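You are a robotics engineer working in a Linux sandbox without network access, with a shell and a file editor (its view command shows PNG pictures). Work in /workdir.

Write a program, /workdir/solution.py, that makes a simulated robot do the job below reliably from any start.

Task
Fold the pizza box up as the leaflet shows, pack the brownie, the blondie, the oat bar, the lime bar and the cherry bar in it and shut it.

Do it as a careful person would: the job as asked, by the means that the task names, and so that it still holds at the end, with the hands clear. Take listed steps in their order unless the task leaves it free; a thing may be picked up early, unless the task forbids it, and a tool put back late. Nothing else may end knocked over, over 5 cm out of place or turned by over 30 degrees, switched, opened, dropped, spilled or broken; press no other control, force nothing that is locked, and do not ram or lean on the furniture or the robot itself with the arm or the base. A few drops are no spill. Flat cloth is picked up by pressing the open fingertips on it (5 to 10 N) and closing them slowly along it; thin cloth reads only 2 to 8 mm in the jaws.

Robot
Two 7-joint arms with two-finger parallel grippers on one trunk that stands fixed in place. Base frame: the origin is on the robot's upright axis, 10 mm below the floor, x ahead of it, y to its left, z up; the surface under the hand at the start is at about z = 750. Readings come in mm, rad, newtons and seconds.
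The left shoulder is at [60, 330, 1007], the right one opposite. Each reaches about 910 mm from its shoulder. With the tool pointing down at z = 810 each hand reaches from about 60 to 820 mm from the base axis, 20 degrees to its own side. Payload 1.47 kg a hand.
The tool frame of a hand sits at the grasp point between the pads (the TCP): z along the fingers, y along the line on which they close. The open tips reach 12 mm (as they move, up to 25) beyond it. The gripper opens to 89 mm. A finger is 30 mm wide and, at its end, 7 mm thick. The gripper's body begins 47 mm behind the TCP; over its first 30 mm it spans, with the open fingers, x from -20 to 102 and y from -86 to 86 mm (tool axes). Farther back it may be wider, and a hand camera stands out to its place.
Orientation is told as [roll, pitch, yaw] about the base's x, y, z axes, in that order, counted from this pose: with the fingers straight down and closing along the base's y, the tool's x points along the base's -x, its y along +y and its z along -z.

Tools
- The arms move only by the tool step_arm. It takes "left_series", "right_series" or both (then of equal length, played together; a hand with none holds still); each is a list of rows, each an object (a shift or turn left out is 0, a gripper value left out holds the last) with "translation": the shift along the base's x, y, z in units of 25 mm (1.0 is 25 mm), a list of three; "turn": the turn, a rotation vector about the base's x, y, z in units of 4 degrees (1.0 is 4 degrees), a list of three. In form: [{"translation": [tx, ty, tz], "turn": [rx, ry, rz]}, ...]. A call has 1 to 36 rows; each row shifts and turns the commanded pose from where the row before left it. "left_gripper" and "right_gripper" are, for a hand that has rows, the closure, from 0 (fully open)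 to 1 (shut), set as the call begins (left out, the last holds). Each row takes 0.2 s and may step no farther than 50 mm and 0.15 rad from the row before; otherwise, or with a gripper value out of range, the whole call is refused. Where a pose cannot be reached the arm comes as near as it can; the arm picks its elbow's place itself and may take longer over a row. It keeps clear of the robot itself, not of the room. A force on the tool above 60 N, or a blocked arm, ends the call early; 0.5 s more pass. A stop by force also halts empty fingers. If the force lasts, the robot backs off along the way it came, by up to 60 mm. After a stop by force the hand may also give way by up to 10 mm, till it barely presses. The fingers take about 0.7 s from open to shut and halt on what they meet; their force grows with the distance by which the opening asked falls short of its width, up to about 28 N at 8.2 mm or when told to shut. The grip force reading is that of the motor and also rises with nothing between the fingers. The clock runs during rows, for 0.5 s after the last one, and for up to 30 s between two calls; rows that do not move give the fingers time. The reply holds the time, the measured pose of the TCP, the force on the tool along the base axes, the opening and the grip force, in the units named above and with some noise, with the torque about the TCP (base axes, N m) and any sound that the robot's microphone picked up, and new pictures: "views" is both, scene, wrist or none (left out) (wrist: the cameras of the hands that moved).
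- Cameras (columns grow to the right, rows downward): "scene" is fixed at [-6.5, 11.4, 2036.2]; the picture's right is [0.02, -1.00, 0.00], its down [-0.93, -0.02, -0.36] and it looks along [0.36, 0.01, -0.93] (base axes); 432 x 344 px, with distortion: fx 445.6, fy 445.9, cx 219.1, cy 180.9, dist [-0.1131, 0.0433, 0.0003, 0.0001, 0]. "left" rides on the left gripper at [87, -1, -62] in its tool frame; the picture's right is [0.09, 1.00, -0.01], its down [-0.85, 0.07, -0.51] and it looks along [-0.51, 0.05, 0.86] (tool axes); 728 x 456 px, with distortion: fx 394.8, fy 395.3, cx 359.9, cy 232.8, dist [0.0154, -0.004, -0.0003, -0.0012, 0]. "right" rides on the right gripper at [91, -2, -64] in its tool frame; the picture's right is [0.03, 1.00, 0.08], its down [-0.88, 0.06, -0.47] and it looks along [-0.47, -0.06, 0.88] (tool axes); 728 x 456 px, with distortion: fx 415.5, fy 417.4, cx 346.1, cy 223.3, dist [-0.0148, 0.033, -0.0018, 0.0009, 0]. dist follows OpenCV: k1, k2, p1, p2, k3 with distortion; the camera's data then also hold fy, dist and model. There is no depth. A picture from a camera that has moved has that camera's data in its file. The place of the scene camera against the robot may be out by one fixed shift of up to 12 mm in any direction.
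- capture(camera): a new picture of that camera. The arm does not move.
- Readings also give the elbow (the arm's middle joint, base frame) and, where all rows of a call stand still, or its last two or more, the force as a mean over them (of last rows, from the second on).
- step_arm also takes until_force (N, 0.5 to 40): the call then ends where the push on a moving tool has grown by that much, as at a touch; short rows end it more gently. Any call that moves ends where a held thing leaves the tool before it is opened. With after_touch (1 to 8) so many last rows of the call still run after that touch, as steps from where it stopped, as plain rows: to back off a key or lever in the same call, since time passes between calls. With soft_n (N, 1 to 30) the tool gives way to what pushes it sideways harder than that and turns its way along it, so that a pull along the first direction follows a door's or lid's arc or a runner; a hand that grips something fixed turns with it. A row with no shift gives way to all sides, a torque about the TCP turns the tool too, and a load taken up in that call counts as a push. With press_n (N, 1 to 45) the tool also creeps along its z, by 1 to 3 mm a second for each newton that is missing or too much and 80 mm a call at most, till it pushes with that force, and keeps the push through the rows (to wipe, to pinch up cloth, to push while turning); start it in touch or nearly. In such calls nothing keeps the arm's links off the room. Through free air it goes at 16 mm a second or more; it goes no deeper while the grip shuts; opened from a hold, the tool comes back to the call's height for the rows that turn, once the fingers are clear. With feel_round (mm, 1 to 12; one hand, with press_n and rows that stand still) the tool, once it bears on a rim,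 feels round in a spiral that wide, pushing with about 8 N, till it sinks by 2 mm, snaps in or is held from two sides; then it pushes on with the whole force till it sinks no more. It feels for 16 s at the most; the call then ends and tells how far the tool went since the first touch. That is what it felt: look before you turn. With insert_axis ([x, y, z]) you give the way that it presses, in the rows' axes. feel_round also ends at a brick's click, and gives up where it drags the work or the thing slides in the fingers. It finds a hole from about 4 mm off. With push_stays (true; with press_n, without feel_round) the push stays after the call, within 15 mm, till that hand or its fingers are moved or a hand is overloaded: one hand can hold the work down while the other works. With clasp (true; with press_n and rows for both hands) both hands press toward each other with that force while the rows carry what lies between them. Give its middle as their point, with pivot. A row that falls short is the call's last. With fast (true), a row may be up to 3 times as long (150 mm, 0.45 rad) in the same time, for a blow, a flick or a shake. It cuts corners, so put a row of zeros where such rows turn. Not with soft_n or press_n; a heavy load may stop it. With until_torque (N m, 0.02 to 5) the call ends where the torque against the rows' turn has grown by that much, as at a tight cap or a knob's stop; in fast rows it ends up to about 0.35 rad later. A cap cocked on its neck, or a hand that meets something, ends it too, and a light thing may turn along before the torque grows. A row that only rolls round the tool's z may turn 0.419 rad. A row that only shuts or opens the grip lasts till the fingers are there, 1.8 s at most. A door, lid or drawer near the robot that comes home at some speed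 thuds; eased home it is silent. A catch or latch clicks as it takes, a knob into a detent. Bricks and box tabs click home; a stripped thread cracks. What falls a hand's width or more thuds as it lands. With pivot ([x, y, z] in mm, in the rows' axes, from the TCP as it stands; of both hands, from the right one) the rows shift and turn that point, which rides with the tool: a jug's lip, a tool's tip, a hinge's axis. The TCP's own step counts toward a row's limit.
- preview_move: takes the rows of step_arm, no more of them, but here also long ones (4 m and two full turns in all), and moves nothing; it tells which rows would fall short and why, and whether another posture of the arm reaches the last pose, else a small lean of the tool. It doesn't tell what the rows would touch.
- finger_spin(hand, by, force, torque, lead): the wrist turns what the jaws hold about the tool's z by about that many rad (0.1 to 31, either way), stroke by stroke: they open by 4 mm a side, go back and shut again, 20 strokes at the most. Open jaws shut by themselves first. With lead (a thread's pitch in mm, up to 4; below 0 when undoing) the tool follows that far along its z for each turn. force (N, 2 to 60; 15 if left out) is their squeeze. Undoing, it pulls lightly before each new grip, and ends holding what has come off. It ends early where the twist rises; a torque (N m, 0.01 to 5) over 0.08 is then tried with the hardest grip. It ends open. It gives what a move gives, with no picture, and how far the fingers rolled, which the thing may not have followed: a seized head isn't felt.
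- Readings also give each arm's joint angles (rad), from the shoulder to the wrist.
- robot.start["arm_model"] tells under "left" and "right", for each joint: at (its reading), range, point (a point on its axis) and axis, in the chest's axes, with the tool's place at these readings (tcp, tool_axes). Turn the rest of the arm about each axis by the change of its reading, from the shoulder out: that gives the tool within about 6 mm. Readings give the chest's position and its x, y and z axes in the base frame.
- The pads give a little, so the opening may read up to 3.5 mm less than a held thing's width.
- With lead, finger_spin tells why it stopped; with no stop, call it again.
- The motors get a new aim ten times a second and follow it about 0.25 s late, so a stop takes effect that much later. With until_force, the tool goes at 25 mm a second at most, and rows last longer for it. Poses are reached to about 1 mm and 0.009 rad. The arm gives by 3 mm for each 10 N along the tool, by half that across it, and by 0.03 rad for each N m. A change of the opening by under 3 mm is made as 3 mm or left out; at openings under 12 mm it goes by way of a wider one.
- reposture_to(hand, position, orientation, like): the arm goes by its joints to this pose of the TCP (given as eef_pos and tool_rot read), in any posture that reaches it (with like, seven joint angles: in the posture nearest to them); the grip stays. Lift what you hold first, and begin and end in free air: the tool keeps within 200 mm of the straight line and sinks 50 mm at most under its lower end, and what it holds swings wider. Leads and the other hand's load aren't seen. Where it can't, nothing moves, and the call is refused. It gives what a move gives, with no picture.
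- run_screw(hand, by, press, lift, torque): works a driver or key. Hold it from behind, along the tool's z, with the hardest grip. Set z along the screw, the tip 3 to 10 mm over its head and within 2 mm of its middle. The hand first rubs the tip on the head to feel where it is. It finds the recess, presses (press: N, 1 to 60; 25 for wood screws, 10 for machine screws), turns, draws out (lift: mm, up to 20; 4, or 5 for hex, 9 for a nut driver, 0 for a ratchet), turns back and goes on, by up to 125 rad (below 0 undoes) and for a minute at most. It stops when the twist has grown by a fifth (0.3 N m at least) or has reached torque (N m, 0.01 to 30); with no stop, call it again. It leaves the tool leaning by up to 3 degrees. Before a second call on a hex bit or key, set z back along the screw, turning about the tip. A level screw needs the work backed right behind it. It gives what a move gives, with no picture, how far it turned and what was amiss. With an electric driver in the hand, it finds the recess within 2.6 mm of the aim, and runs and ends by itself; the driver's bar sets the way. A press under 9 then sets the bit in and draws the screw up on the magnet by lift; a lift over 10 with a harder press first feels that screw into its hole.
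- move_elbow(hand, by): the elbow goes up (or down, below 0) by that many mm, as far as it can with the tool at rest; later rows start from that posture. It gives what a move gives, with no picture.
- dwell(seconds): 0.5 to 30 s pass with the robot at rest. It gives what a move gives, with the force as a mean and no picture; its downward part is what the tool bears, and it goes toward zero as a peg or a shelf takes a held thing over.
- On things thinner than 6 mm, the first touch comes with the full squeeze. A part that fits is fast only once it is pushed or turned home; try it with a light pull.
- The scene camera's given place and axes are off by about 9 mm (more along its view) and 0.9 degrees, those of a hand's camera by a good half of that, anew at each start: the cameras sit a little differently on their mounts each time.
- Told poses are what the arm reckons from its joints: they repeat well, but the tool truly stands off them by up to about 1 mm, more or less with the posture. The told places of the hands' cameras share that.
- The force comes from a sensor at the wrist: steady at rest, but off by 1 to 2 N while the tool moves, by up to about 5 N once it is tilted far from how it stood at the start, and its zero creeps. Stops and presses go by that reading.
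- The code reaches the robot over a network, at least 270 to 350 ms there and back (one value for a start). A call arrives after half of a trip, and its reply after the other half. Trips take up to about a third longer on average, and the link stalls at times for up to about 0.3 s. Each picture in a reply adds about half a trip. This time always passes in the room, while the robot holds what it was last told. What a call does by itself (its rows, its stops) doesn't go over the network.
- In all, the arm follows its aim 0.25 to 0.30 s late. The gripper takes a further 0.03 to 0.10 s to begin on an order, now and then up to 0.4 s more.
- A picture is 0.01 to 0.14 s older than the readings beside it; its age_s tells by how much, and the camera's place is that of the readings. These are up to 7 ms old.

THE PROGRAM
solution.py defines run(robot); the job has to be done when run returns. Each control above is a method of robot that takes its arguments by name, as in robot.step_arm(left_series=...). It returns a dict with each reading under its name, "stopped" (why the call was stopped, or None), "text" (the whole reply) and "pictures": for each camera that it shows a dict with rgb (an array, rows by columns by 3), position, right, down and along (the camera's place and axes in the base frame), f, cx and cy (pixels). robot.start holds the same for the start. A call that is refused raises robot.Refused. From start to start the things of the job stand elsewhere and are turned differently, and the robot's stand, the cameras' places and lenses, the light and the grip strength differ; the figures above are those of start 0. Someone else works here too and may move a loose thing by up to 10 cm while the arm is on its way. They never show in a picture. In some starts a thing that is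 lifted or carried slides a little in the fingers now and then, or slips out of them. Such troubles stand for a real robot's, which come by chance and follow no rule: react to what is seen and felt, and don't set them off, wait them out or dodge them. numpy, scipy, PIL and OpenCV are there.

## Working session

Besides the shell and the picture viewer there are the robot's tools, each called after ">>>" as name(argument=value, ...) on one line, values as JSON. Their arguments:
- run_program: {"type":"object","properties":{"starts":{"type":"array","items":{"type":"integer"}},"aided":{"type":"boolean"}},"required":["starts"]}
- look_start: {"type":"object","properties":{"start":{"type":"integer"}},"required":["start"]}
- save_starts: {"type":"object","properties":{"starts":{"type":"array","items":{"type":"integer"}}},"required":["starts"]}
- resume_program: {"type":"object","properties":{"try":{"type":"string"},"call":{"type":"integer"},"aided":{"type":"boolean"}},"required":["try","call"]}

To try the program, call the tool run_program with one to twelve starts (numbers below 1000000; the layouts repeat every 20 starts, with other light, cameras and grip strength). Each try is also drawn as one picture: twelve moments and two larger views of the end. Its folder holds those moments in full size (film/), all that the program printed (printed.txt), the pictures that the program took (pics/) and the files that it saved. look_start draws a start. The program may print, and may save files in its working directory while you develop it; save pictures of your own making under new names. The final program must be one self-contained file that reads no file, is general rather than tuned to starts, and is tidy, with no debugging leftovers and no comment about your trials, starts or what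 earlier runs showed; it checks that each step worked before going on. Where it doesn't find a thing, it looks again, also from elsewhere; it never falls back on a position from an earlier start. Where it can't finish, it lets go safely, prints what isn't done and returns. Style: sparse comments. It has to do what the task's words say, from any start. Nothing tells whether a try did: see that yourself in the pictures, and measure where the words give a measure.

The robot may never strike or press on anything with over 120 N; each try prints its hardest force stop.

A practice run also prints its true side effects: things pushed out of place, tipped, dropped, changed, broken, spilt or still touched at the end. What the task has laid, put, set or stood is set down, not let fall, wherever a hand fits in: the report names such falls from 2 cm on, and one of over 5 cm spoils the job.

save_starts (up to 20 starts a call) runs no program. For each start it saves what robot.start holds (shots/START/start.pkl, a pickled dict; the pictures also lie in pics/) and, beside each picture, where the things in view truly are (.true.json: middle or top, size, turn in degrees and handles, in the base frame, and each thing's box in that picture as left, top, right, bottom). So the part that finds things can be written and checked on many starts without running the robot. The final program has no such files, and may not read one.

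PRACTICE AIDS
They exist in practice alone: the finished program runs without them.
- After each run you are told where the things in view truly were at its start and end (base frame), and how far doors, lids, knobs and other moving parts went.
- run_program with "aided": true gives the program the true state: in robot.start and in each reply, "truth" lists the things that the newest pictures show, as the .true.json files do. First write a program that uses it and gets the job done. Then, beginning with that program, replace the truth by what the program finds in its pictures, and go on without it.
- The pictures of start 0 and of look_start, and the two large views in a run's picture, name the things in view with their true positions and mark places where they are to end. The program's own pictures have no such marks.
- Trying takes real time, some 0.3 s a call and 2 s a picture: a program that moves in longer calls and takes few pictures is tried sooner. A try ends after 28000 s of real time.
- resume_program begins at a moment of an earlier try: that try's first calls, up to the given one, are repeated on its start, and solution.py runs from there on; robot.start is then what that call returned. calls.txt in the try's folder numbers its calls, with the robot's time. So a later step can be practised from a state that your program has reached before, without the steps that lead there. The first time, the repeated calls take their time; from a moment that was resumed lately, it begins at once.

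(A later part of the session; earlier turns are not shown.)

```bash
cd /workdir && sed -n 290,545p dev/fold.py
```

```text
            a.move(hand, *arc, *arc[-1:] * 8, step=10)
            self.note('raised')
            a.move(hand, *arc[:3:-1], step=15)
            self.lift(*HANDS, z=130)
            self.folds.update(front=44, top=2, inner=18)
        self.inspect('front')
        self.expect(['front'], 25)

    def stand_front(self, wall):
        """Stands the front wall up with a finger below its top, and feels where it stops."""
        a = self.arms
        a.move(wall.hand, wall.at(90, 35, 20), wall.at(75, 20, 22), wall.at(45, 20, 22), step=12)
        a.move(wall.hand, *[wall.at(42 * cosd(t) + sind(t), 43 * sind(t), min(22, 50 - t / 2), (4, 0)) for t in range(40, 91, 10)],
               wall.at(1, 43, 5, (11, 0)), step=6)
        self.note('raised')
        self.box.origin += self.box.axes[:, 1] * (self.box.local(a.tip(wall.hand))[1] + 106.8)
        self.pin(self.rear)
        a.move(wall.hand, wall.at(1, 43, 5, (4, 0)))
        self.follow()
        self.note('raised')

    def bend_top(self):
        """Draws the finger over the wall's top, whose spring keeps the wall upright; a creased top is lower and softer."""
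        a, hand, outside, inside = self.arms, self.front, self.from_front(0, x=ROLL_X), self.from_inside()
        if self.top_is_creased:
            a.move(hand, outside.at(94, 51, 20, (3, 0)), outside.at(90, 58, 22, (3, 0)), outside.at(76, 57.5, 20, (4, 4)), step=3)
            self.note('over')
            a.move(hand, outside.at(72, 54.5, 5, (4, 18)), inside.at(-86, 52, 0, (-5, 20)), step=3)
            self.note('over')
            a.move(hand, inside.at(-78, 49.5, 0, (-4, 14)), inside.at(-67, 43, 0, (-3, 8)), step=2)
        else:
            a.move(hand, outside.at(93, 63, 2), outside.at(88, 65, 0, (3, 2)), step=5)
            self.note('over')
            a.move(hand, outside.at(84, 64, 0, (9, 7)), outside.at(79.5, 61, 0, (7, 10)), outside.at(76, 56, 0, (3, 14)), step=2)
            self.note('over')
            self.top_is_creased = True
            a.move(hand, inside.at(-80, 55, 0, (-3, 8)), inside.at(-59, 54.5, 0, (0, 4)), inside.at(-65, 53, 0, (0, 5)), step=4)
            a.move(hand, inside.at(-66, 45, 0, (0, 6)), step=3)
        self.note('over')

    def tuck_inner_wall(self):
        """Takes the inner wall down to the floor and holds its foot over the slots."""
        a, hand, inside = self.arms, self.front, self.from_inside()
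        a.move(hand, *[inside.at(y, z, 0, (0, 6)) for y, z in ((-68, 37), (-69, 31), (-65, 21))], step=3)
        self.note('over')
        if inside.push()[1] > 28:
            raise Failure('the inner wall sticks on the ears')
        a.move(hand, inside.at(-62, 8, 0, (0, 3)), inside.at(-58, 3, -2, (0, 3)), step=3)
        self.note('low')
        gap, push = np.inf, [inside.at(-66, 3, -1, (6, 0)), inside.at(-69, 3.5, -1, (10, 0)), inside.at(-80, 4, -1)]
        for _ in range(16):
            if a.move(hand, *push, step=1.5, touch=True):
                a.bear(self.rear, 42)
            self.follow()
            before, gap = gap, self.box.local(a.tip(hand))[1] + 68.3
            self.note('home')
            if gap < -4 or gap < 3 and before - gap < 1:
                break
            push = [inside.at(gap - 85, 4, -1, (min(42, inside.push()[0] + 5), 0))]
        if abs(gap) > 4:
            raise Failure('the inner wall did not reach its slots')
        self.pin(hand)
        a.move(hand, inside.at(gap - 83.3, CARD, -1, (9, 35)), step=3)
        self.note('home')

    def lock_front(self, attempt):
        a = self.arms
        wall, holder = self.from_front(-FLOOR_Y, x=ROLL_X), self.from_rear(35, x=ROLL_X)
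        top = Finger(self, self.rear, (56, -111), (0, 1), 270, aside=(10, 0))
        self.approach(lambda: {self.front: wall.at(90, 120), self.rear: holder.at(0, 120)}, 'front')
        self.press(holder, 44)
        if self.top_is_creased and self.folds['front'] > 72:
            a.move(self.front, wall.at(-56, 120), wall.at(-56, 60), step=15)
        else:
            self.stand_front(wall)
            self.bend_top()
        self.tuck_inner_wall()
        self.lift(self.rear)
        self.follow()
        a.move(self.rear, top.at(130, 100, 18), top.at(0, 85, 18), step=20)
        a.settle(self.rear)
        a.move(self.rear, top.at(0, 63, 18), top.at(0, 61, 18, (0, 35)), step=3)
        self.note('latched')
        a.bear(self.rear, 45)
        self.note('latched')
        off = np.r_[self.box.axes @ (0, 7, 4), 0, 0, 0]
        a.move(self.front, a.measured(self.front), *[a.measured(self.front) + off] * 4, step=5)
        self.note('latched')
        a.move(self.rear, top.at(0, 63, 18), top.at(0, 85, 18), top.at(130, 120, 18), step=12)
        a.move(self.front, a.aim[self.front] + 2 * off)
        self.lift(self.front, z=120)
        self.folds.update(front=90, top=90, inner=90)
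        self.inspect('front')
        self.expect(['front'], 80)
        self.folds.update(front=90, top=90, inner=90)

    def lid_height(self):
        return on_lid(self.folds['back'], self.folds['lid'], 212, 0)[1]

    def lift_by_wing(self):
        """Lifts the lid by the end of a creased wing, so that a finger fits under it afterwards."""
        x = WING_X + 27.5 * cosd(min(self.folds['far wing'], 55))
        a, back = self.arms, Finger(self, self.rear, (x, FLOOR_Y), (0, 1), 270, 210, (4, 0))
        self.lower(back)
        a.move(self.rear, back.at(213, 1.5, 3), back.at(204, 2, 4), back.at(201, 6, 12), back.at(198, 11, 20),
               back.at(195, 17, 22), step=2)
        arc = [back.at(195 * cosd(t), 180 * sind(t), 22) for t in (10, 20, 30, 42)]
        a.move(self.rear, *arc, *arc[-1:] * 7, step=10)
        self.note('wing up')
        a.move(self.rear, *arc[::-1], back.at(230, 25, 22), back.at(280, 70, 10), step=15)
        self.folds.update(back=8)

    def crease_wings(self, attempt):
        self.springy = ['back']
        self.regroup((-140, 40, 150, 0), (140, 280, 150, 180))
        self.crease('wing', WING_X, 240, 40, 42)

    def raise_back(self, attempt):
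        """Stands the back wall up, which creases it, and lays the lid open again."""
        a, back, holder = self.arms, self.from_rear(FLOOR_Y, 280), self.from_front(-30, x=25)
        flat = not attempt or self.lid_height() < 25
        if flat and attempt:
            self.crease_wings(attempt)
        self.regroup((-100, 0, 130, -90), (110, 320, 130, 270))
        self.approach(lambda: self.stations((25, -50, 90, -270), (108, 322, 90, 270)))
        self.press(holder, 42, 6)
        if flat:
            self.lift_by_wing()
        self.hover([back], 'back', z=120)
        if self.lid_height() < 20:
            raise Failure('the lid lies too flat to get under it')
        arc = [back.at(250 * cosd(t), 238 * sind(t), 22) for t in (4, 8, 13, *range(20, 111, 10))]
        a.move(self.rear, back.at(280, 50, 22))
        a.move(self.rear, back.at(275, 17, 22), *arc[:3], step=6)
        a.move(self.rear, *arc[3:], step=15)
        self.note('back')
        a.move(self.rear, *arc[:4:-1], back.at(280, 150, 10), step=25)
        a.move(self.rear, back.at(280, 250), back.at(140, 250))
        a.move(self.rear, *[back.at(215 * cosd(t) - 30, 7 + 215 * sind(t), 8) for t in (55, 45, 35, 25, 15, *[8] * 12)], step=20)
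        self.note('lid down')
        a.move(self.rear, back.at(170, 130, 8), step=15)
        self.lift(self.front, z=110)
        self.folds.update(back=8)

    def fold_flap(self, attempt):
        """Presses the lid down so that the flap lands on a leaning finger, which then folds it over."""
        a, flap, holder = self.arms, self.from_rear(FLAP_Y, 39), self.from_front(208)
        self.approach(lambda: {self.rear: flap.at(55, 130), self.front: holder.at(10, 130, 10)}, 'back')
        a.move(self.rear, flap.at(60, 60, 22))
        a.move(self.rear, flap.at(50, 20, 22), flap.at(32, 13, 22), step=8)
        self.note('die')
        a.move(self.front, holder.at(5, 60, 10), holder.at(0, 20, 10), step=8)
        a.move(self.front, holder.at(0, 8.2, 10, (0, 34)), step=3)
        a.bear(self.front, 44)
        self.note('stamped')
        a.move(self.rear, *flap.sweep(30, 90), flap.on_face(98), step=8)
        self.robot.dwell(seconds=2)
        self.note('flap')
        a.move(self.rear, *flap.sweep(50, 90)[::-1], flap.at(35, 75), step=15)
        self.lift(self.rear, z=140)
        self.lift(self.front, z=140)
        self.folds.update(flap=54)
        self.regroup((-140, 100, 140, 0), (140, 280, 140, 180))
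        self.hover(self.across(WING_X, 240, 40), 'back', 'flap', z=120)
        self.expect(['flap'], 35)

    def fold_wings(self, attempt):
        names, wings = both_of('wing'), self.across(WING_X, 240, 40)
        if attempt:
            self.regroup((-140, 100, 140, 0), (140, 280, 140, 180))
            self.hover(wings, 'back', z=120)
        for name, wing, holder in zip(names, wings, self.across(32, 240)[::-1]):
            self.fold_over(wing, holder, 170, 10)
            self.folds[name] = 101
        self.regroup((-100, -20, 150, -90), (60, 200, 150, 240))
        self.inspect('back', *names)
        self.expect(names, UPRIGHT)
        self.folds.update(dict.fromkeys(names, 101))

    def nudge(self, finger):
        """Pushes the box a little by its front wall, whose place is then known better than by sight."""
        a = self.arms
        a.move(finger.hand, finger.at(104, 80, 4), finger.at(104, 25, 4), step=15)
        a.move(finger.hand, finger.at(87, 25, 4), step=2)
        self.box.origin += self.box.axes[:, 1] * (self.box.local(a.tip(finger.hand))[1] + 108.1)
        self.note('nudged')
        a.move(finger.hand, finger.at(100, 25, 4))

    def swing_lid(self):
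        """One hand swings the lid over and stands on its hinge, the other tucks the flap in, whose spring keeps it shut."""
        a, lid, guide = self.arms, self.from_rear(0), self.from_front(0)

        def behind(back, fold, radius=156):
            lean = np.interp(back + fold, (90, 150), (22, 10))
            along = max(back + fold, 90 - lean)
            return lid.at(*(on_lid(back, fold, radius + 18, -1.5) - 18 * vec(cosd(along), sind(along))), lean)

        def on_top(gape, radius, lean, force):
            return lid.at(*on_lid(90, 90 - gape, radius, -1.5), lean, (2, force))

        self.regroup((-100, -60, 200, -90), (130, 240, 200, 200))
        self.regroup((0, -110, 150, -270), (0, 360, 150, 270))
        self.approach(lambda: {self.front: guide.at(84, 110, 20), self.rear: lid.at(350, 120)}, 'lid')
        self.nudge(guide)
        a.move(self.front, guide.at(100, 66, 20), guide.at(85, 66, 20), guide.at(85, 60, 20), step=15)
        a.settle(self.front)
        a.move(self.front, guide.at(85, 54, 20, (0, 25)), step=4)
        a.move(self.rear, lid.at(350, 50, 22))
        a.move(self.rear, lid.at(335, 15, 22), lid.at(304, 15, 22), lid.at(298, 35, 22), step=6)
        self.note('under')
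        a.move(self.rear, behind(22, 0), behind(30, 6), *[behind(b, 12) for b in (40, 50, 60, 70, 80, 89)], behind(90, 22),
               *[behind(90, t, 60 / sind(t)) for t in (25, 30, 40, 50)], step=15)
        self.note('lid 50')
        a.both({self.front: guide.at(86, 55, 30, (0, 7)), self.rear: on_top(32, 65, 10, 2)}, step=4)
        a.move(self.rear, on_top(28, 40, 17, 4), on_top(26, 22, 23, 7), on_top(23, 22, 23, 15), step=4)
        self.note('ridge')
        a.both({self.front: guide.at(104, 58, 28), self.rear: on_top(20, 22, 20, 30)}, step=7)
        if abs(self.box.local(a.tip(self.rear))[2] - 53) > 6:
            raise Failure('the finger missed the hinge of the lid')
        a.bear(self.rear, 40)
        self.note('ridge')
        a.move(self.front, guide.at(122, 58, 12), guide.at(120, 66, -6), step=12)
        a.move(self.front, guide.at(104, 67, -6), guide.at(92, 57, -4, (3, 0)), step=4)
        self.note('half')
        a.move(self.front, guide.at(79, 55, 2, (4, 0)), step=4)
        self.note('in')
        shift = a.aim[self.rear] - on_top(20, 22, 20, 0)
        a.move(self.rear, *[on_top(t, 22, t, 0) + shift for t in (18, 15, 12, 9, 6)])
        self.note('gape 6')
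        a.move(self.front, guide.at(100, 62, 2), guide.at(130, 90, 2), step=10)
        self.note('away')
        a.move(self.rear, *[on_top(t, 22, t, 0) + shift for t in (3, 0, -3, -6)])
        self.robot.dwell(seconds=4)
        self.note('home')
        a.move(self.rear, on_top(-3, 22, -6, 10), on_top(0, 22, -6, 0), lid.at(70, 70), step=3)
        self.note('off')
        self.folds.update(back=88, lid=94)
        self.lift(self.rear, z=250)

    def lid_is_open(self):
        return self.folds['back'] + self.folds['lid'] < 165

    def shut_lid(self, attempt):
        a, self.springy = self.arms, ['lid']
        if self.lid_is_open():
            self.swing_lid()
        else:
            self.regroup((0, -110, 150, -270), (0, 200, 250, 270))
        a.move(self.front, *[self.box.pose((0, y, z), -270) for y, z in ((-130, 110), (-55, 110), (-55, 75))], step=20)
        touched = a.move(self.front, self.box.pose((0, -55, 38), -270), step=2, touch=True, until_force=4)
        height = self.box.local(a.tip(self.front))[2]
        self.note('pressed')
        self.lift(self.front, z=130)
        self.approach(lambda: self.stations((0, -150, 200, -270), (0, 200, 260, 270)), 'lid')
        if self.lid_is_open() or not touched or height > WALL + 6:
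            raise Failure('the lid is not flush with the walls')
```

```bash
cd /workdir && sed -n 25,70p runs/112_start59/log.txt | cut -c1-200 | sed 's/  */ /g'; grep -n -i "stopp" runs/112_start59/calls.txt | cut -c1-250 | head
```

```text
 pry [ 1.2 -204. 19.4] F[-1 -2 0] [-2.5 51.7 4.4] F[-1 0 47] wt=2 iw=22 
 raised [ -0.1 -89.5 82.3] F[ 1 -1 1] [-2.5 51.1 4.4] F[-1 0 46] fw=85 wt=9 iw=33 
 L13 t=372 ok 0.67 moved 1.3 err [ 0.2 -0.5] -0.0 fw=44 wt=1 iw=19 f:33
lock_front 
 L14 t=377 ok 0.79 moved 1.9 err [-1.2 -1.1] -0.0 f:46
 raised [ -50.5 -106. 41.8] F[ 1 -11 -2] [-52. 51.4 4.3] F[ 0 -2 42] Lfe=110 Rfe=110 fw=91 
 raised [ -50.5 -106.8 41.8] F[ 0 -5 -3] [-52. 50.6 4.3] F[ 0 -1 42] 
 over [ -50.9 -102.4 65.2] F[ 1 -3 0] [-51.9 51.2 4.4] F[ 0 -1 42] Lfe=98 Rfe=96 wt=4 
 over [-50.6 -89.9 54.8] F[ 1 -3 9] [-51.9 51.3 4.4] F[ 0 -1 42] Lfe=111 Rfe=111 wt=51 iw=36 
 over [-51.8 -49.1 45.3] F[-1 1 4] [-51.9 51.4 4.4] F[ 0 -1 42] Lfe=98 Rfe=96 fw=86 wt=75 
 over [-51.6 -47.9 21.1] F[0 1 3] [-51.9 51.4 4.4] F[ 0 -1 42] Lfe=92 Rfe=92 fw=89 wt=98 iw=46 
 low [-51.7 -41.8 3.3] F[0 2 2] [-51.9 51.4 4.4] F[ 0 -1 42] iw=50 
 home [-52.4 -51.5 3.6] F[1 2 0] [-52. 50.6 4.2] F[ 2 -3 36] Lfe=90 Rfe=90 wt=95 iw=53 
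 home [-52.3 -52.6 2.8] F[-4 10 1] [-52. 50.6 4.2] F[ 1 -4 36] 
 home [-51.9 -54.1 2.7] F[-3 18 0] [-52. 50.6 4.3] F[ 2 -5 36] wt=93 iw=58 
 home [-50.6 -62.4 2.8] F[-3 14 4] [-52. 50.6 4.3] F[ 2 -5 36] wt=90 iw=72 
 home [-50.8 -68.6 2.7] F[-1 16 1] [-52. 50.6 4.3] F[ 2 -6 35] wt=76 iw=93 
 home [-50.7 -76.1 2.7] F[ 0 14 2] [-52. 50.6 4.1] F[ 2 -6 35] wt=70 iw=109 
FAILED Failure('the inner wall did not reach its slots') [] []
 failed [-50.7 -76.1 2.7] F[ 0 14 2] [-52. 50.6 4.1] F[ 2 -6 35] wt=72 
lock_front 1
 L16 t=459 ok 0.89 moved 11.1 err [-0.6 0.2] -0.2 wt=78 iw=101 f:89
 L17 t=475 ok 0.78 moved 1.8 err [-1.2 -1.4] -0.3 f:91
 over [-51.7 -51. 16.2] F[0 0 0] [-53.8 51. 4.3] F[-2 0 43] 
 low [-50. -43.7 2.8] F[-1 -2 4] [-53.8 51. 4.3] F[-2 -1 43] 
 home [-49.7 -65. 4.3] F[ 0 0 -1] [-53.9 51. 4.3] F[-2 -1 42] 
 home [-49. -67.2 3.4] F[1 6 0] [-53.9 51. 4.4] F[-2 -1 43] 
 home [-49.2 -67.6 3.4] F[ 2 14 -1] [-53.9 51. 4.5] F[-2 -1 42] wt=80 
 home [-49.3 -67.9 2.2] F[ 3 12 29] [-53.8 50.6 4.5] F[-1 -2 42] ['heard: click, click']
 latched [-49.3 -67.9 2. ] F[ 2 10 29] [ 54.7 -96.6 54.4] F[-1 -2 34] wt=88 iw=92 
 latched [-49.2 -68.1 1.9] F[ 2 10 30] [ 54.7 -96.5 53.7] F[ 0 -3 33] wt=95 iw=86 
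 latched [-47.5 -60.6 5.4] F[ 0 -1 0] [ 54.7 -96.2 53.5] F[ 0 -2 34] 
 L18 t=532 ok 0.66 moved 3.0 err [-0.3 1.5] -0.1 f:89
crease_wings 
 L19 t=551 ok 0.78 moved 1.0 err [-0. 1.1] 0.1 
 loaded [ 1. -1.7] [-136.8 239.6 -1.1] F[-34 0 -1] [136.7 240.4 0.2] F[33 0 6] 
 pry [-132.1 240.8 19. ] F[ 0 -1 0] [136.3 239.3 16.3] F[0 0 0] Lw=24 Rw=20 
 L20 t=574 ok 0.87 moved 9.3 err [-0.3 1.1] -0.3 nw:22 fw:18
raise_back 
 L21 t=593 ok 0.83 moved 3.3 err [0.9 1.7] 0.1 
 wing up [ 21.6 -46.5 3. ] F[-3 -1 40] lid=19 
 L22 t=624 ok 0.92 moved 1.9 err [-0.7 1.4] 0.1 bw=6 b:9 l:2
 back [ 23.4 -46.2 3. ] F[-3 0 40] bw=90 lid=26 fl=2 
 lid down [ 23.5 -46.2 3. ] F[-3 0 40] [ -0.3 289.4 35.3] F[0 0 1] lid=6 
fold_flap 
 L23 t=662 ok 0.76 moved 0.6 err [-0.6 1.6] 0.1 bw=4 b:5 l:4
```

```bash
cd /workdir && cat dev/scene.py dev/pack.py
```

```text
CAMERAS = HANDS + ('scene',)
SIGN = {'left': 1, 'right': -1}


class Scene:
    """Finds the box and what stands round it, and keeps track of its place and folds."""

    def __init__(self, robot):
        self.robot, self.arms = robot, Arms(robot)
        self.mounts = dict.fromkeys(CAMERAS, AS_GIVEN)
        self.cameras, self.folds = CAMERAS, dict.fromkeys(PANELS, 0)
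        self.box = self.slab = self.leaflet = self.goal = None
        self.front, self.rear, self.springy = 'right', 'left', ()

    def look(self, cameras=None, tray=None):
        return [View(camera, {**self.arms.last, **self.robot.capture(camera=camera)}, self.mounts[camera], tray)
                for camera in cameras or self.cameras]

    def withdraw(self):
        """Lets go and backs off the way the fingers point, the hand that holds the box down last."""
        a = self.arms
        for hand in sorted(HANDS, key=lambda h: a.force(h)[2]):
            here, opening = a.measured(hand), a.opening(hand)
            clear = here - np.r_[axes_of(here)[:, 2] * np.clip(900 - here[2], 0, 130), 0, 0, 0]
            with suppress(Failure):
                a.move(hand, here, opening=opening + 8 if opening > 10 else None, step=10)
            with suppress(Failure):
                a.move(hand, clear, vec(*clear[:2], max(clear[2], 1020), *clear[3:]), step=15)

    def overview(self, attempt):
        a, (x, y) = self.arms, ((450, 0), (440, -110), (450, 110))[attempt % 3] if attempt else (330, 0)
        poses = {hand: vec(x, y + 170 * s, 1100, 12, 0, 0) for hand, s in SIGN.items()}
        if attempt:
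            with suppress(Failure):
                a.both(poses)
        for hand in HANDS:
            a.reposture(hand, poses[hand])
        a.both(poses, openings=dict.fromkeys(HANDS, 0))

    def recover(self, attempt):
        self.withdraw()
        if self.goal:
            self.overview(attempt)
            self.locate(*self.springy)

    def find_blank(self, views):
        fits = []
        for mirror in (1, -1):
            mounts = dict.fromkeys(HANDS, AS_GIVEN)
            for view in views:
                view.correct(mounts[view.camera])
            fits.append(fit_box(views, guess_box(views, 742, mirror, {}), {}, reach=25, mounts=mounts, level=True))
        frame, _, outlines = max(fits, key=lambda fit: agreement(fit[2]))
        if agreement(outlines) < 0.65:
            raise Failure('the flat box is not to be seen')
        self.box = frame
        self.front, self.rear = HANDS[::-frame.mirror]

    def feel_table(self):
        a, F, levels = self.arms, self.box, []
        for hand, y, yaw in ((self.front, -20, -270), (self.rear, 240, 270)):
            a.move(hand, F.pose((0, y, 150), yaw), F.pose((0, y, 30), yaw), step=25)
            if not a.move(hand, F.pose((0, y, -15), yaw), step=1.5, touch=True, until_force=3):
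                raise Failure('the table is not where it was seen')
            levels.append(a.tip(hand)[2] - CARD + 0.3)
            a.move(hand, F.pose((0, y, 150), yaw))
        if np.ptp(levels) > 3:
            raise Failure('the hands felt the table at different heights')
        F.origin[2] = a.level = np.mean(levels)

    def survey(self, attempt):
        """Views the blank from four sides, which also shows how the cameras sit, and feels the table's height."""
        a = self.arms
        self.overview(attempt)
        *views, fixed = self.look(CAMERAS)
        self.find_blank(views)
        x, y = np.clip(self.box.world((0, 80, 0))[:2], (380, -100), (520, 100))
        for dx, dy, z, lean_x, lean_y, yaw in ((0, 200, 1060, 0, 8, 90), (50, 150, 1020, -8, 0, 180), (0, 200, 930, 0, 0, 270)):
            a.both({hand: vec(x + dx, y + dy * s, z, lean_x, lean_y * s, yaw * s) for hand, s in SIGN.items()})
            views += self.look(HANDS)
        mounts = dict.fromkeys(HANDS, AS_GIVEN)
        self.box, _, outlines = fit_box(views, self.box, {}, reach=20, mounts=mounts, level=True)
        if min(agreement(outlines[:2]), agreement(outlines[-2:])) < 0.65:
            raise Failure('the box moved while it was viewed')
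        self.feel_table()
        self.box = fit_box(views, self.box, {}, reach=8, mounts=mounts)[0]
        self.mounts.update(mounts)
        self.cameras = CAMERAS if self.align(fixed) else HANDS
        views = views[:6] + [fixed] * ('scene' in self.cameras)
        self.slab = find_slab(views, self.box)
        if self.slab.quality < 0.4:
            raise Failure('the slab is not to be seen')
        edge, self.leaflet = near_edge(views, self.box), leaflet_foot(views, self.slab)
        self.goal = work_place(self.box, edge, clutter(views, self.box, self.slab, edge),
                               [a.shoulder(self.front), a.shoulder(self.rear)])

    def align(self, view):
        """Finds how the fixed camera sits from where it sees the blank."""
        view.correct(AS_GIVEN)
        middle = (0, 80, 0)
        seen = guess_box([view], self.box.origin[2], self.box.mirror, {}).world(middle)
        for shift in (np.zeros(3), view.axes @ (self.box.world(middle) - seen)):
            mounts = {view.camera: np.r_[shift, AS_GIVEN[3:]]}
            if agreement(fit_box([view], self.box, {}, reach=30, mounts=mounts, fixed=True)[2]) > 0.75:
                self.mounts.update(mounts)
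                return True
        return False

    def locate(self, *names, doubt=0.0):
        """Looks where the box lies now and how the named panels stand."""
        views = self.look()
        box, folds, self.match = track_box(views, self.box, self.folds, names, doubt)
        if self.match < 0.3:
            raise Failure('the box is not to be seen')
        self.box, self.folds = box, folds
        return views

    def approach(self, station, *names):
        """Takes hands to the poses that station gives, again if the box turns out to lie elsewhere."""
        for _ in range(4):
            poses = station()
            self.arms.both(poses)
            views = self.locate(*names)
            if all(np.linalg.norm(pose[:3] - poses[hand][:3]) < 8 for hand, pose in station().items()):
                return views
        raise Failure('the box does not lie still')

    def expect(self, names, least, most=180):
        for name in names:
            if not least <= self.folds[name] <= most:
                raise Failure(f'the {name} stands at {self.folds[name]:.0f} degrees')


BARS = 5
SLOTS = [(-31, 5), (31, 5), (-31, -47), (31, -47), (0, 58), *product((-35, -31, 0, 31, 35), range(-50, 55, 4))]
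CARRY = 70
WATCH = {'left': vec(550, 340, 1100, 3, 10, 255), 'right': vec(520, -420, 1100, 3, -12, -255)}


def hand_points(opening):
    """Corners of the fingers, the gripper's body and its camera, in tool axes."""
    tip, half = tip_reach(opening), opening / 2
    parts = [(x, half + out, tip - back) for x in (-15, 0, 15) for out, back in ((0, 0), (7, 0), (9, 15), (16, 22), (22, 40))]
    parts += [(x, half + 42, -47) for x in (-20, 20)] + [(x, 25, z) for x, z in ((102, -47), (120, -80), (-45, -110))]
    return np.array([(x, s * y, z) for x, y, z in parts for s in (-1, 1)])


class Grasp:
    """A hold on two sides of a bar; the hand may lean about its closing line, away from its camera."""

    def __init__(self, hand, bar, yaw, lean):
        self.hand, self.bar, self.yaw, self.lean = hand, bar, yaw, lean
        self.opening = bar.size[0] + 14

    def pose(self, place, yaw):
        """The pose that holds the bar level with its foot at place."""
        return Frame(*place, yaw).pose((-4 * sind(self.lean), 0, 4 + 15 * sind(self.lean)), lean=(self.lean, 0),
                                       opening=self.bar.size[0])

    def above(self, height):
        return self.pose(self.bar.place + (0, 0, height), self.yaw)


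class Job(Folding):
    def __init__(self, robot):
        super().__init__(robot)
        self.contents, self.under_way = [], False

    @property
    def packed(self):
        return [Block(*self.box.world(place), self.box.yaw + yaw, size) for place, yaw, size in self.contents]

    def count_in(self, bar):
        self.contents.append((self.box.local(bar.place), bar.frame.yaw - self.box.yaw, bar.size))
        self.under_way = False

    def bar_at(self, views, spot):
        """The bar near this spot, on the slab or on the table."""
        high, low = (fit_bar(views, vec(*spot[:2], self.box.origin[2] + foot)) for foot in (SLAB_HEIGHT, 0))
        in_line = abs(self.slab.frame.local(high.place)[0]) < 42
        return high if high.quality - low.quality > (-0.2 if in_line else 0.1) else low

    def loose_bars(self, attempt):
        x, aside = ((430, 210), (500, 130), (460, 320))[attempt % 3]
        self.arms.park({hand: vec(x, aside * s, 1070, 9, 0, 0) for hand, s in SIGN.items()}, FULL_OPEN)
        views, bars, missing = self.locate(), [], BARS - len(self.packed)
        for view in views:
            view.tray = self.box
        near = (self.slab.distance(TABLE) < 170) & (self.leaflet.local(lifted(TABLE, 0))[..., 0] < -10)
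        for spot in bar_spots(views, self.slab, near & ~covered(self.box, self.folds, 10), missing + 4):
            bar = self.bar_at(views, spot)
            if bar.quality > 0.5 and inside_tray(self.box, bar.place) < 0 and all(other.distance(bar.place) > 10 for other in bars):
                bars.append(bar)
        return sorted(bars, key=lambda bar: -bar.quality)[:missing]

    def glance(self):
        """Looks whether the box has been moved; a small shift is put down to the poorer view."""
        before = self.box
        with suppress(Failure):
            self.locate(doubt=0.08)
        if np.linalg.norm(self.box.origin - before.origin) < 8:
            self.box = before

    def newcomer(self, hand):
        """Looks into the box from above for a bar that isn't counted yet."""
        a = self.arms
        a.both({**WATCH, hand: Frame(*self.box.origin, a.aim[hand][5]).pose((35, 0, 200), lean=(20, 0))})
        self.glance()
        return bar_in_tray(*self.look([hand]), self.box, self.packed)

    def clearance(self, grasp, bars):
        pose = grasp.above(0)
        points = pose[:3] + hand_points(grasp.opening) @ axes_of(pose).T
        x, y, z = self.box.local(points).T
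        rim_height = 53 + np.maximum(0, y - FLOOR_Y) * self.lid_height() / 260
        gaps = [0.5 * z - self.leaflet.local(points)[:, 0] - 8,
                np.max([np.abs(x) - 90, np.abs(y - 110) - 205, z - rim_height, inside_tray(self.box, points)], 0) - 3]
        gaps += [np.maximum(bar.distance(points), 3 * (points[:, 2] - bar.place[2] - bar.size[2]))
                 for bar in bars if bar is not grasp.bar]
        return np.min(gaps)

    def choose_grasp(self, wanted, bars):
        a, options = self.arms, [(-np.inf, 0, None)]
        for bar, (hand, s), quarter, lean in product(wanted, SIGN.items(), range(4), (0, 10, 18, 26, 34)):
            azimuth = a.azimuth(hand, bar.place)
            twist = (s * (bar.frame.yaw + 90 * quarter - azimuth)) % 360
            grasp = Grasp(hand, bar, azimuth + s * twist, lean)
            pose = grasp.above(0)
            stretch = np.linalg.norm(pose[:2] - 260 * axes_of(pose)[:2, 2] - a.shoulder(hand))
            gap = self.clearance(grasp, bars)
            if 25 < twist < 325 and stretch < 695 and gap > -3:
                options.append((min(gap, 10) - lean / 8 - stretch / 100 - abs(twist - 180) / 300, len(options), grasp))
        return max(options)[2]

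    def free_slot(self):
        bars, taken = self.packed, vec(*product((-23, 0, 23), repeat=2), *product((-34, 34), (-15, 0, 15)))

        def room(slot):
            return min([2] + [bar.distance(self.box.world(lifted(taken + slot, 0))).min() for bar in bars])

        slot = max(SLOTS, key=room)
        if room(slot) < -2:
            raise Failure('no place is free in the box')
        return slot

    def squeeze(self, grasp):
        """Shuts the fingers in small steps till they hold the bar lightly; a soft bar gets three touches at most."""
        a, touches = self.arms, 0
        for opening in grasp.bar.size[0] + np.arange(3.2, -9, -1.3):
            force = a.grip(grasp.hand, opening)
            if force > 0.25:
                force = np.median([force, a.grip(grasp.hand, opening), a.grip(grasp.hand, opening)])
            self.note('grip %.1f:%.1f' % (opening - grasp.bar.size[0], force))
            touches += force > 0.45
            if force > 1.7 or touches == 3:
                return
            a.grip(grasp.hand, opening + 3.1)
        raise Failure('the fingers found no bar')

    def holds(self, hand):
        return self.arms.last[hand + '_grasp_force'] > 0.45

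    def pick(self, grasp):
        a, hand, F = self.arms, grasp.hand, self.box
        midway = F.world((*np.clip(F.local(grasp.bar.place)[:2], -150, (110, 150)), 230))
        a.both({**WATCH, hand: grasp.pose(midway, grasp.yaw)}, openings={hand: grasp.opening})
        a.move(hand, grasp.above(150), grasp.above(60))
        if inside_tray(F, grasp.bar.place) < 0:
            bar = self.bar_at(self.look(tray=F), grasp.bar.place)
            self.note('hover', bar=bar)
            if bar.quality < 0.5 or np.linalg.norm((bar.place - grasp.bar.place)[:2]) > 12:
                raise Failure('the bar is no longer where it was seen')
            grasp.yaw += wrap(bar.frame.yaw - grasp.yaw, 90)
            grasp.bar = bar
        a.move(hand, grasp.above(28))
        a.settle(hand)
        a.move(hand, grasp.above(0), until_force=4)
        self.squeeze(grasp)

    def set_down(self, grasp, place, yaw):
        a, hand = self.arms, grasp.hand
        a.move(hand, grasp.pose(place + (0, 0, 62), yaw), grasp.pose(place + (0, 0, 33), yaw), step=12)
        a.settle(hand)
        a.move(hand, grasp.pose(place, yaw), touch=True, until_force=6)
        self.note('set')
        if a.measured(hand)[2] - grasp.pose(place, yaw)[2] > 8 or not self.holds(hand):
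            raise Failure('the bar was not set down')
        a.grip(hand, a.opening(hand) + 8)
        a.move(hand, grasp.pose(place + (0, 0, 37), yaw), step=10)
        a.move(hand, grasp.pose(place + (0, 0, 127), yaw))

    def carry_in(self, grasp, x, y):
        a, hand, F = self.arms, grasp.hand, self.box
        off_lid = grasp.lean > 5 and y > 10
        yaw = (270 if off_lid else 90) if hand == self.rear else (-90 if off_lid else -270)
        start = F.local(grasp.bar.place)
        a.move(hand, grasp.above(CARRY - start[2]), grasp.pose(F.world((min(start[0], 170), 0, CARRY)), grasp.yaw), step=20)
        turns = np.linspace(grasp.yaw, F.yaw + F.mirror * yaw, 6)
        a.move(hand, *[grasp.pose(F.world((x, min(y, 10), CARRY)), t) for t in turns],
               grasp.pose(F.world((x, y, CARRY)), turns[-1]), step=20)
        self.glance()
        self.set_down(grasp, self.box.world((x, y, CARD)), self.box.yaw + F.mirror * yaw)

    def pack_bar(self, attempt):
        def astray(bar):
            return np.abs(self.box.local(bar.place)[:2] - slot).max() + abs(wrap(bar.frame.yaw - self.box.yaw, 90)) / 4 > 8

        a, slot, outside = self.arms, self.free_slot(), self.loose_bars(attempt)
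        stray = self.under_way and len(outside + self.packed) < BARS and self.newcomer(self.front)
        grasp = self.choose_grasp([stray] if stray else outside, outside + self.packed)
        if stray and not (grasp and astray(stray)):
            return self.count_in(stray)
        if not grasp:
            raise Failure('no bar can be reached' if outside else 'no more bars are to be seen')
        self.pick(grasp)
        self.under_way = True
        try:
            self.carry_in(grasp, *slot)
        except Failure:
            if self.holds(grasp.hand):
                self.lift(grasp.hand)
                a.move(grasp.hand, grasp.above(80), step=20)
                self.set_down(grasp, grasp.bar.place, grasp.yaw)
            raise
        seen = self.newcomer(grasp.hand)
        self.note('packed' if seen else 'UNSEEN', bar=seen)
        if seen and astray(seen):
            raise Failure('the bar lies off its place')
        self.count_in(Block(*self.box.world((*slot, CARD)), self.box.yaw, grasp.bar.size))
```

```bash
cd /workdir && cat dev/final.py && python3 dev/final.py && wc -l solution.py && python3 -c "import ast,sys;ast.parse(open('solution.py').read())" && grep -n "note\|match\|truth\|open(" solution.py | head -20; awk 'length>125' solution.py | wc -l; awk 'length>120' solution.py | wc -l; cat dev/model.py dev/view.py
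```

```text
import re, py_compile
s = ''.join(open(f'/workdir/dev/{f}.py').read() for f in 'core model view see bars spot scene fold pack main'.split())
s = re.sub(r'(?m)^ *self\.note\(.*\n', '', s).replace('self.match', 'match')
open('/workdir/solution.py', 'w').write(s); py_compile.compile('/workdir/solution.py')
print(len(s.split('\n')), 'lines; longest', max(map(len, s.split('\n'))))
1623 lines; longest 137
1622 solution.py
532:        outline.matched = outline.sharp & (np.abs(outline.misses(*state)) < 2)
537:    return sum(o.matched.sum() for o in outlines) / (sum(len(o.matched) for o in outlines) + 10)
870:        box, folds, match = track_box(views, self.box, self.folds, names, doubt)
871:        if match < 0.3:
1382:    def lid_is_open(self):
1387:        if self.lid_is_open():
1396:        if self.lid_is_open() or not touched or height > WALL + 6:
20
42


# The box's frame: x away from the robot, y toward the lid, z up from the table. Outlines are those of the flat blank.
CARD = 3.0
SIDE_X, FLOOR_Y, EAR_Y, WALL = 86.5, 91.5, 88.0, 48.0
TOP_Y, INNER_Y, LID_Y, FLAP_Y, WING_X = -139.5, -146.2, 139.7, 313.0, 81.7


def both_halves(half):
    return half + [(-x, y) for x, y in half[::-1]]


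def panels():
    """name: (parent, a point of the hinge, the way from it into the panel, outline)"""
    result = {
        'floor': (None, (0, 0), (0, 1), both_halves([(SIDE_X, -FLOOR_Y), (SIDE_X, FLOOR_Y)])),
        'front': ('floor', (0, -FLOOR_Y), (0, -1), both_halves([(88, TOP_Y), (88, -98), (SIDE_X, -FLOOR_Y)])),
        'top': ('front', (0, TOP_Y), (0, -1), both_halves([(83.5, INNER_Y), (83.5, TOP_Y)])),
        'inner': ('top', (0, INNER_Y), (0, -1),
                  both_halves([(30, -192), (32, -195), (63, -195), (65, -192), (81, -192), (83.5, INNER_Y)])),
        'back': ('floor', (0, FLOOR_Y), (0, 1), both_halves([(SIDE_X, FLOOR_Y), (SIDE_X, LID_Y)])),
        'lid': ('back', (0, LID_Y), (0, 1), both_halves([(WING_X, LID_Y), (WING_X, FLAP_Y)])),
        'flap': ('lid', (0, FLAP_Y), (0, 1), both_halves([(76.3, FLAP_Y), (65, 351.5)]))}
    for s, at in ((-1, 'near'), (1, 'far')):
        for name, parent, hinge, way, outline in (
                ('side', 'floor', (SIDE_X, 0), (1, 0), [(SIDE_X, -EAR_Y), (134.5, -EAR_Y), (134.5, EAR_Y), (SIDE_X, EAR_Y)]),
                ('front ear', at + ' side', (0, -EAR_Y), (0, -1),
                 [(90, -147.7), (122.5, -147.7), (132.5, -128), (132.5, -EAR_Y), (90, -EAR_Y)]),
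                ('back ear', at + ' side', (0, EAR_Y), (0, 1),
                 [(90, EAR_Y), (132.5, EAR_Y), (132.5, 123.2), (122.5, 143.3), (90, 143.3)]),
                ('wing', 'lid', (WING_X, 0), (1, 0),
                 [(WING_X, 146.3), (89.5, 148), (96, 152), (105.5, 161.8), (113.5, 174), (121.4, 189.5), (121.4, 290),
                  (WING_X, 305.5)])):
            result[f'{at} {name}'] = (parent, (s * hinge[0], hinge[1]), (s * way[0], way[1]),
                                      [(s * x, y) for x, y in outline[::s]])
    return result


PANELS = panels()


def rim(outline, spacing):
    """Points along a counterclockwise outline and the outward directions there."""
    points, outward = [], []
    for a, b in zip(outline, np.roll(outline, -1, 0)):
        length = np.linalg.norm(b - a)
        count = int(round(length / spacing))
        points += [a + (b - a) * (i + 0.5) / count for i in range(count)]
        outward += [vec(b[1] - a[1], a[0] - b[0]) / length] * count
    return np.reshape(points, (-1, 2)), np.reshape(outward, (-1, 2))


@lru_cache(64)
def folded(*folds):
    """For each panel the rotation and shift from the flat blank to its place at these (panel, angle) folds."""
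    folds, places = dict(folds), {None: (np.eye(3), np.zeros(3))}
    for name, (parent, hinge, way, _) in PANELS.items():
        spin, shift = places[parent]
        bend, hinge = turn(vec(way[1], -way[0], 0) * folds.get(name, 0)), vec(*hinge, CARD / 2)
        places[name] = (spin @ bend, spin @ (hinge - bend @ hinge) + shift)
    return [np.array([places[name][i] for name in PANELS]) for i in (0, 1)]


def lifted(points, z):
    points = np.asarray(points, float)
    return np.concatenate([points, np.full_like(points[..., :1], z)], -1)


def rectangle(x0, x1, y0, y1):
    return vec((x0, y0), (x1, y0), (x1, y1), (x0, y1))


def apart(a, b):
    """How far the box's corners lie from each other in two frames."""
    corners = lifted(rectangle(-135, 135, -190, 350), 0)
    return np.linalg.norm(a.world(corners) - b.world(corners), axis=1).max()


def inside_tray(box, points):
    """How far points lie inside the four walls."""
    return np.min(vec(85, 82) - np.abs(box.local(points)[..., :2]), -1)


def unit(v):
    return v / np.maximum(np.linalg.norm(v, axis=-1, keepdims=True), 1e-9)


def tint(rgb):
    return (rgb[..., 0] - rgb[..., 2]) / (rgb[..., 0] + rgb[..., 2] + 20)


def hue(rgb):
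    warm = rgb[..., :2].max(-1)
    return (warm - rgb[..., 2]) / (warm + rgb[..., 2] + 20)


def light(rgb):
    return np.log(rgb.mean(-1) + 15)


def cake(rgb):
    """High for all that is dark or has a strong warm colour, low for marble and steel."""
    return rgb[..., :2].max(-1) - 2 * rgb[..., 2]


def sample(image, uv):
    if not uv.size:
        return np.zeros(uv.shape[:-1] + image.shape[2:])
    uv = np.float32(uv)
    return cv2.remap(image, uv[..., 0], uv[..., 1], cv2.INTER_LINEAR, borderMode=cv2.BORDER_REPLICATE)


def edges(image, uv, normals, reach):
    """Where the image drops most along each normal, within reach pixels, and by how much."""
    steps = np.linspace(-1, 1, 41) * reach[:, None]
    gap = np.maximum(1, reach / 15)[:, None]
    inner, outer = (sample(image, uv[:, None] + normals[:, None] * (steps + d)[..., None]) for d in (-gap, gap))
    best = (np.arange(len(uv)), np.argmax(inner - outer, 1))
    return uv + normals * steps[best][:, None], (inner - outer)[best] * (best[1] % 40 > 0)


def robot_balls(reading, camera):
    """Balls [x, y, z, radius] that cover the arms."""
    balls = []
    for hand in HANDS:
        axes = Rotation.from_euler('xyz', reading[hand + '_tool_rot']).as_matrix() @ DOWN
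        opening = reading[hand + '_opening']
        parts = [(0, s * (opening / 2 + out), tip_reach(opening) - back, radius) for s in (-1, 1)
                 for out, back, radius in ((0, 6, 18), (2, 25, 19), (5, 45, 22), (10, 65, 26))]
        if hand != camera:
            parts += [(0, 0, -85, 60), (50, 0, -80, 30), (95, 0, -75, 40), (0, 0, -150, 60), (0, 0, -230, 80)]
        parts = np.array(parts)
        balls += list(np.c_[parts[:, :3] @ axes.T + reading[hand + '_eef_pos'], parts[:, 3]])
        if camera == 'scene':
            balls += list(np.linspace(balls[-1] + vec(0, 0, 60, 0), vec(*reading[hand + '_elbow'], 80), 6))
    return np.array(balls)


class View:
    def __init__(self, camera, reading, mount, tray=None):
        self.camera, self.picture, self.tray = camera, reading['pictures'][camera], tray
        self.rgb = cv2.GaussianBlur(np.asarray(self.picture['rgb'], np.float32), (0, 0), 0.6)
        self.warmth = self.rgb @ np.float32([1, 0, -0.8])
        self.balls = robot_balls(reading, camera)
        self.correct(mount)

    def correct(self, mount):
        """Applies the shift and turn by which the camera sits off its given place, and its arm's shift along the table."""
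        axes = np.array([self.picture[k] for k in ('right', 'down', 'along')])
        self.position, self.axes = self.picture['position'] + mount[:3] @ axes + lifted(mount[6:], 0), turn(mount[3:6]) @ axes

    def project(self, points):
        p = self.picture
        d = (points - self.position) @ self.axes.T
        x, y = (np.clip(d[..., i] / np.maximum(d[..., 2], 5), -50, 50) for i in (0, 1))
        k1, k2, p1, p2, k3 = p['dist']
        r = np.minimum(x * x + y * y, 1.5)
        s = 1 + r * (k1 + r * (k2 + r * k3)) + 2 * (p1 * y + p2 * x) * (r < 1.5)
        return np.stack([p['f'] * (x * s + p2 * r) + p['cx'], p['fy'] * (y * s + p1 * r) + p['cy']], -1)

    def scale(self, points):
        """Pixels per mm."""
        return self.picture['f'] / np.maximum((points - self.position) @ self.axes[2], 5)

    def shows(self, points):
        uv = self.project(points)
        seen = np.all((uv > 4) & (uv < vec(*self.warmth.shape[::-1]) - 5), -1)
        rays, distance = unit(points - self.position), np.linalg.norm(points - self.position, axis=-1)
        for ball in self.balls:
            centre = ball[:3] - self.position
            along = rays @ centre
            seen &= (along < 0) | (along > distance) | (centre @ centre - along ** 2 > ball[3] ** 2)
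        if self.tray:
            at_rim = points + rays * (self.tray.origin[2] + WALL + CARD - points[..., 2:]) / rays[..., 2:]
            seen &= (inside_tray(self.tray, points) > 0) == (inside_tray(self.tray, at_rim) > 0)
        return seen


class Outline:
    """The edges of the box that stand against the background in one view."""

    def __init__(self, view, frame, folds, spacing=5.0):
        self.view = view
        self.mask = np.zeros(view.warmth.shape, np.uint8)
        parts = []
        for i, (spin, shift, panel) in enumerate(zip(*folded(*folds.items()), PANELS.values())):
            eye = (frame.local(view.position) - shift) @ spin
            face = CARD * (eye[2] > CARD / 2)
            corners = view.project(frame.world(lifted(panel[3], face) @ spin.T + shift))
            cv2.fillPoly(self.mask, [np.int32(corners * 8)], 255, shift=3)
            points, outward = rim(np.array(panel[3], float), spacing)
            rim_shows = (np.sum((eye[:2] - points) * outward, 1) > 0) & (outward @ spin[2, :2] > 0.6)
            parts.append(np.c_[points, np.where(rim_shows, CARD - face, face), lifted(outward, 0), np.full(len(points), i)])
        parts = np.vstack(parts)
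        self.flat, self.panel = parts[:, :3], parts[:, 6].astype(int)
        points = self.points(frame, folds)
        uv = view.project(points)
        out, along = (view.project(self.points(frame, folds, d)) - uv for d in (parts[:, 3:6], np.cross((0, 0, 1), parts[:, 3:6])))
        normals = unit(along[:, ::-1] * (1, -1))
        width = np.sum(out * normals, 1)
        self.normals = normals * np.sign(width)[:, None]
        covered = sample(self.mask, uv[:, None] + self.normals[:, None] * vec(2.5, 4)[:, None]).max(1) > 64
        glare = sample(view.rgb, uv[:, None] - 3 * self.normals[:, None])[:, 0, 2] > 235
        keep = view.shows(points) & ~covered & ~glare & (np.abs(width) > 0.15 * view.scale(points))
        self.flat, self.panel, self.normals = self.flat[keep], self.panel[keep], self.normals[keep]

    def points(self, frame, folds, off=0.0):
        spins, shifts = folded(*folds.items())
        return frame.world(np.einsum('nij,nj->ni', spins[self.panel], self.flat + off) + shifts[self.panel])

    def measure(self, frame, folds, reach):
        points = self.points(frame, folds)
        self.found, strength = edges(self.view.warmth, self.view.project(points), self.normals,
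                                     np.maximum(2.5, reach * self.view.scale(points)))
        self.sharp = strength > 8

    def misses(self, frame, folds):
        return np.sum((self.view.project(self.points(frame, folds)) - self.found) * self.normals, 1)

    def evidence(self, frame, folds):
        """How much more of the outline lies on an edge than off one; edges that coincide count once."""
        self.measure(frame, folds, 3.0)
        points = self.points(frame, folds)
        uv = self.view.project(points)
        crowd = np.maximum(0, 1 - np.linalg.norm(uv[:, None] - uv, axis=-1) / (8 * self.view.scale(points))).sum(1)
        return np.sum((1.6 * self.sharp - 0.6) / crowd)
```

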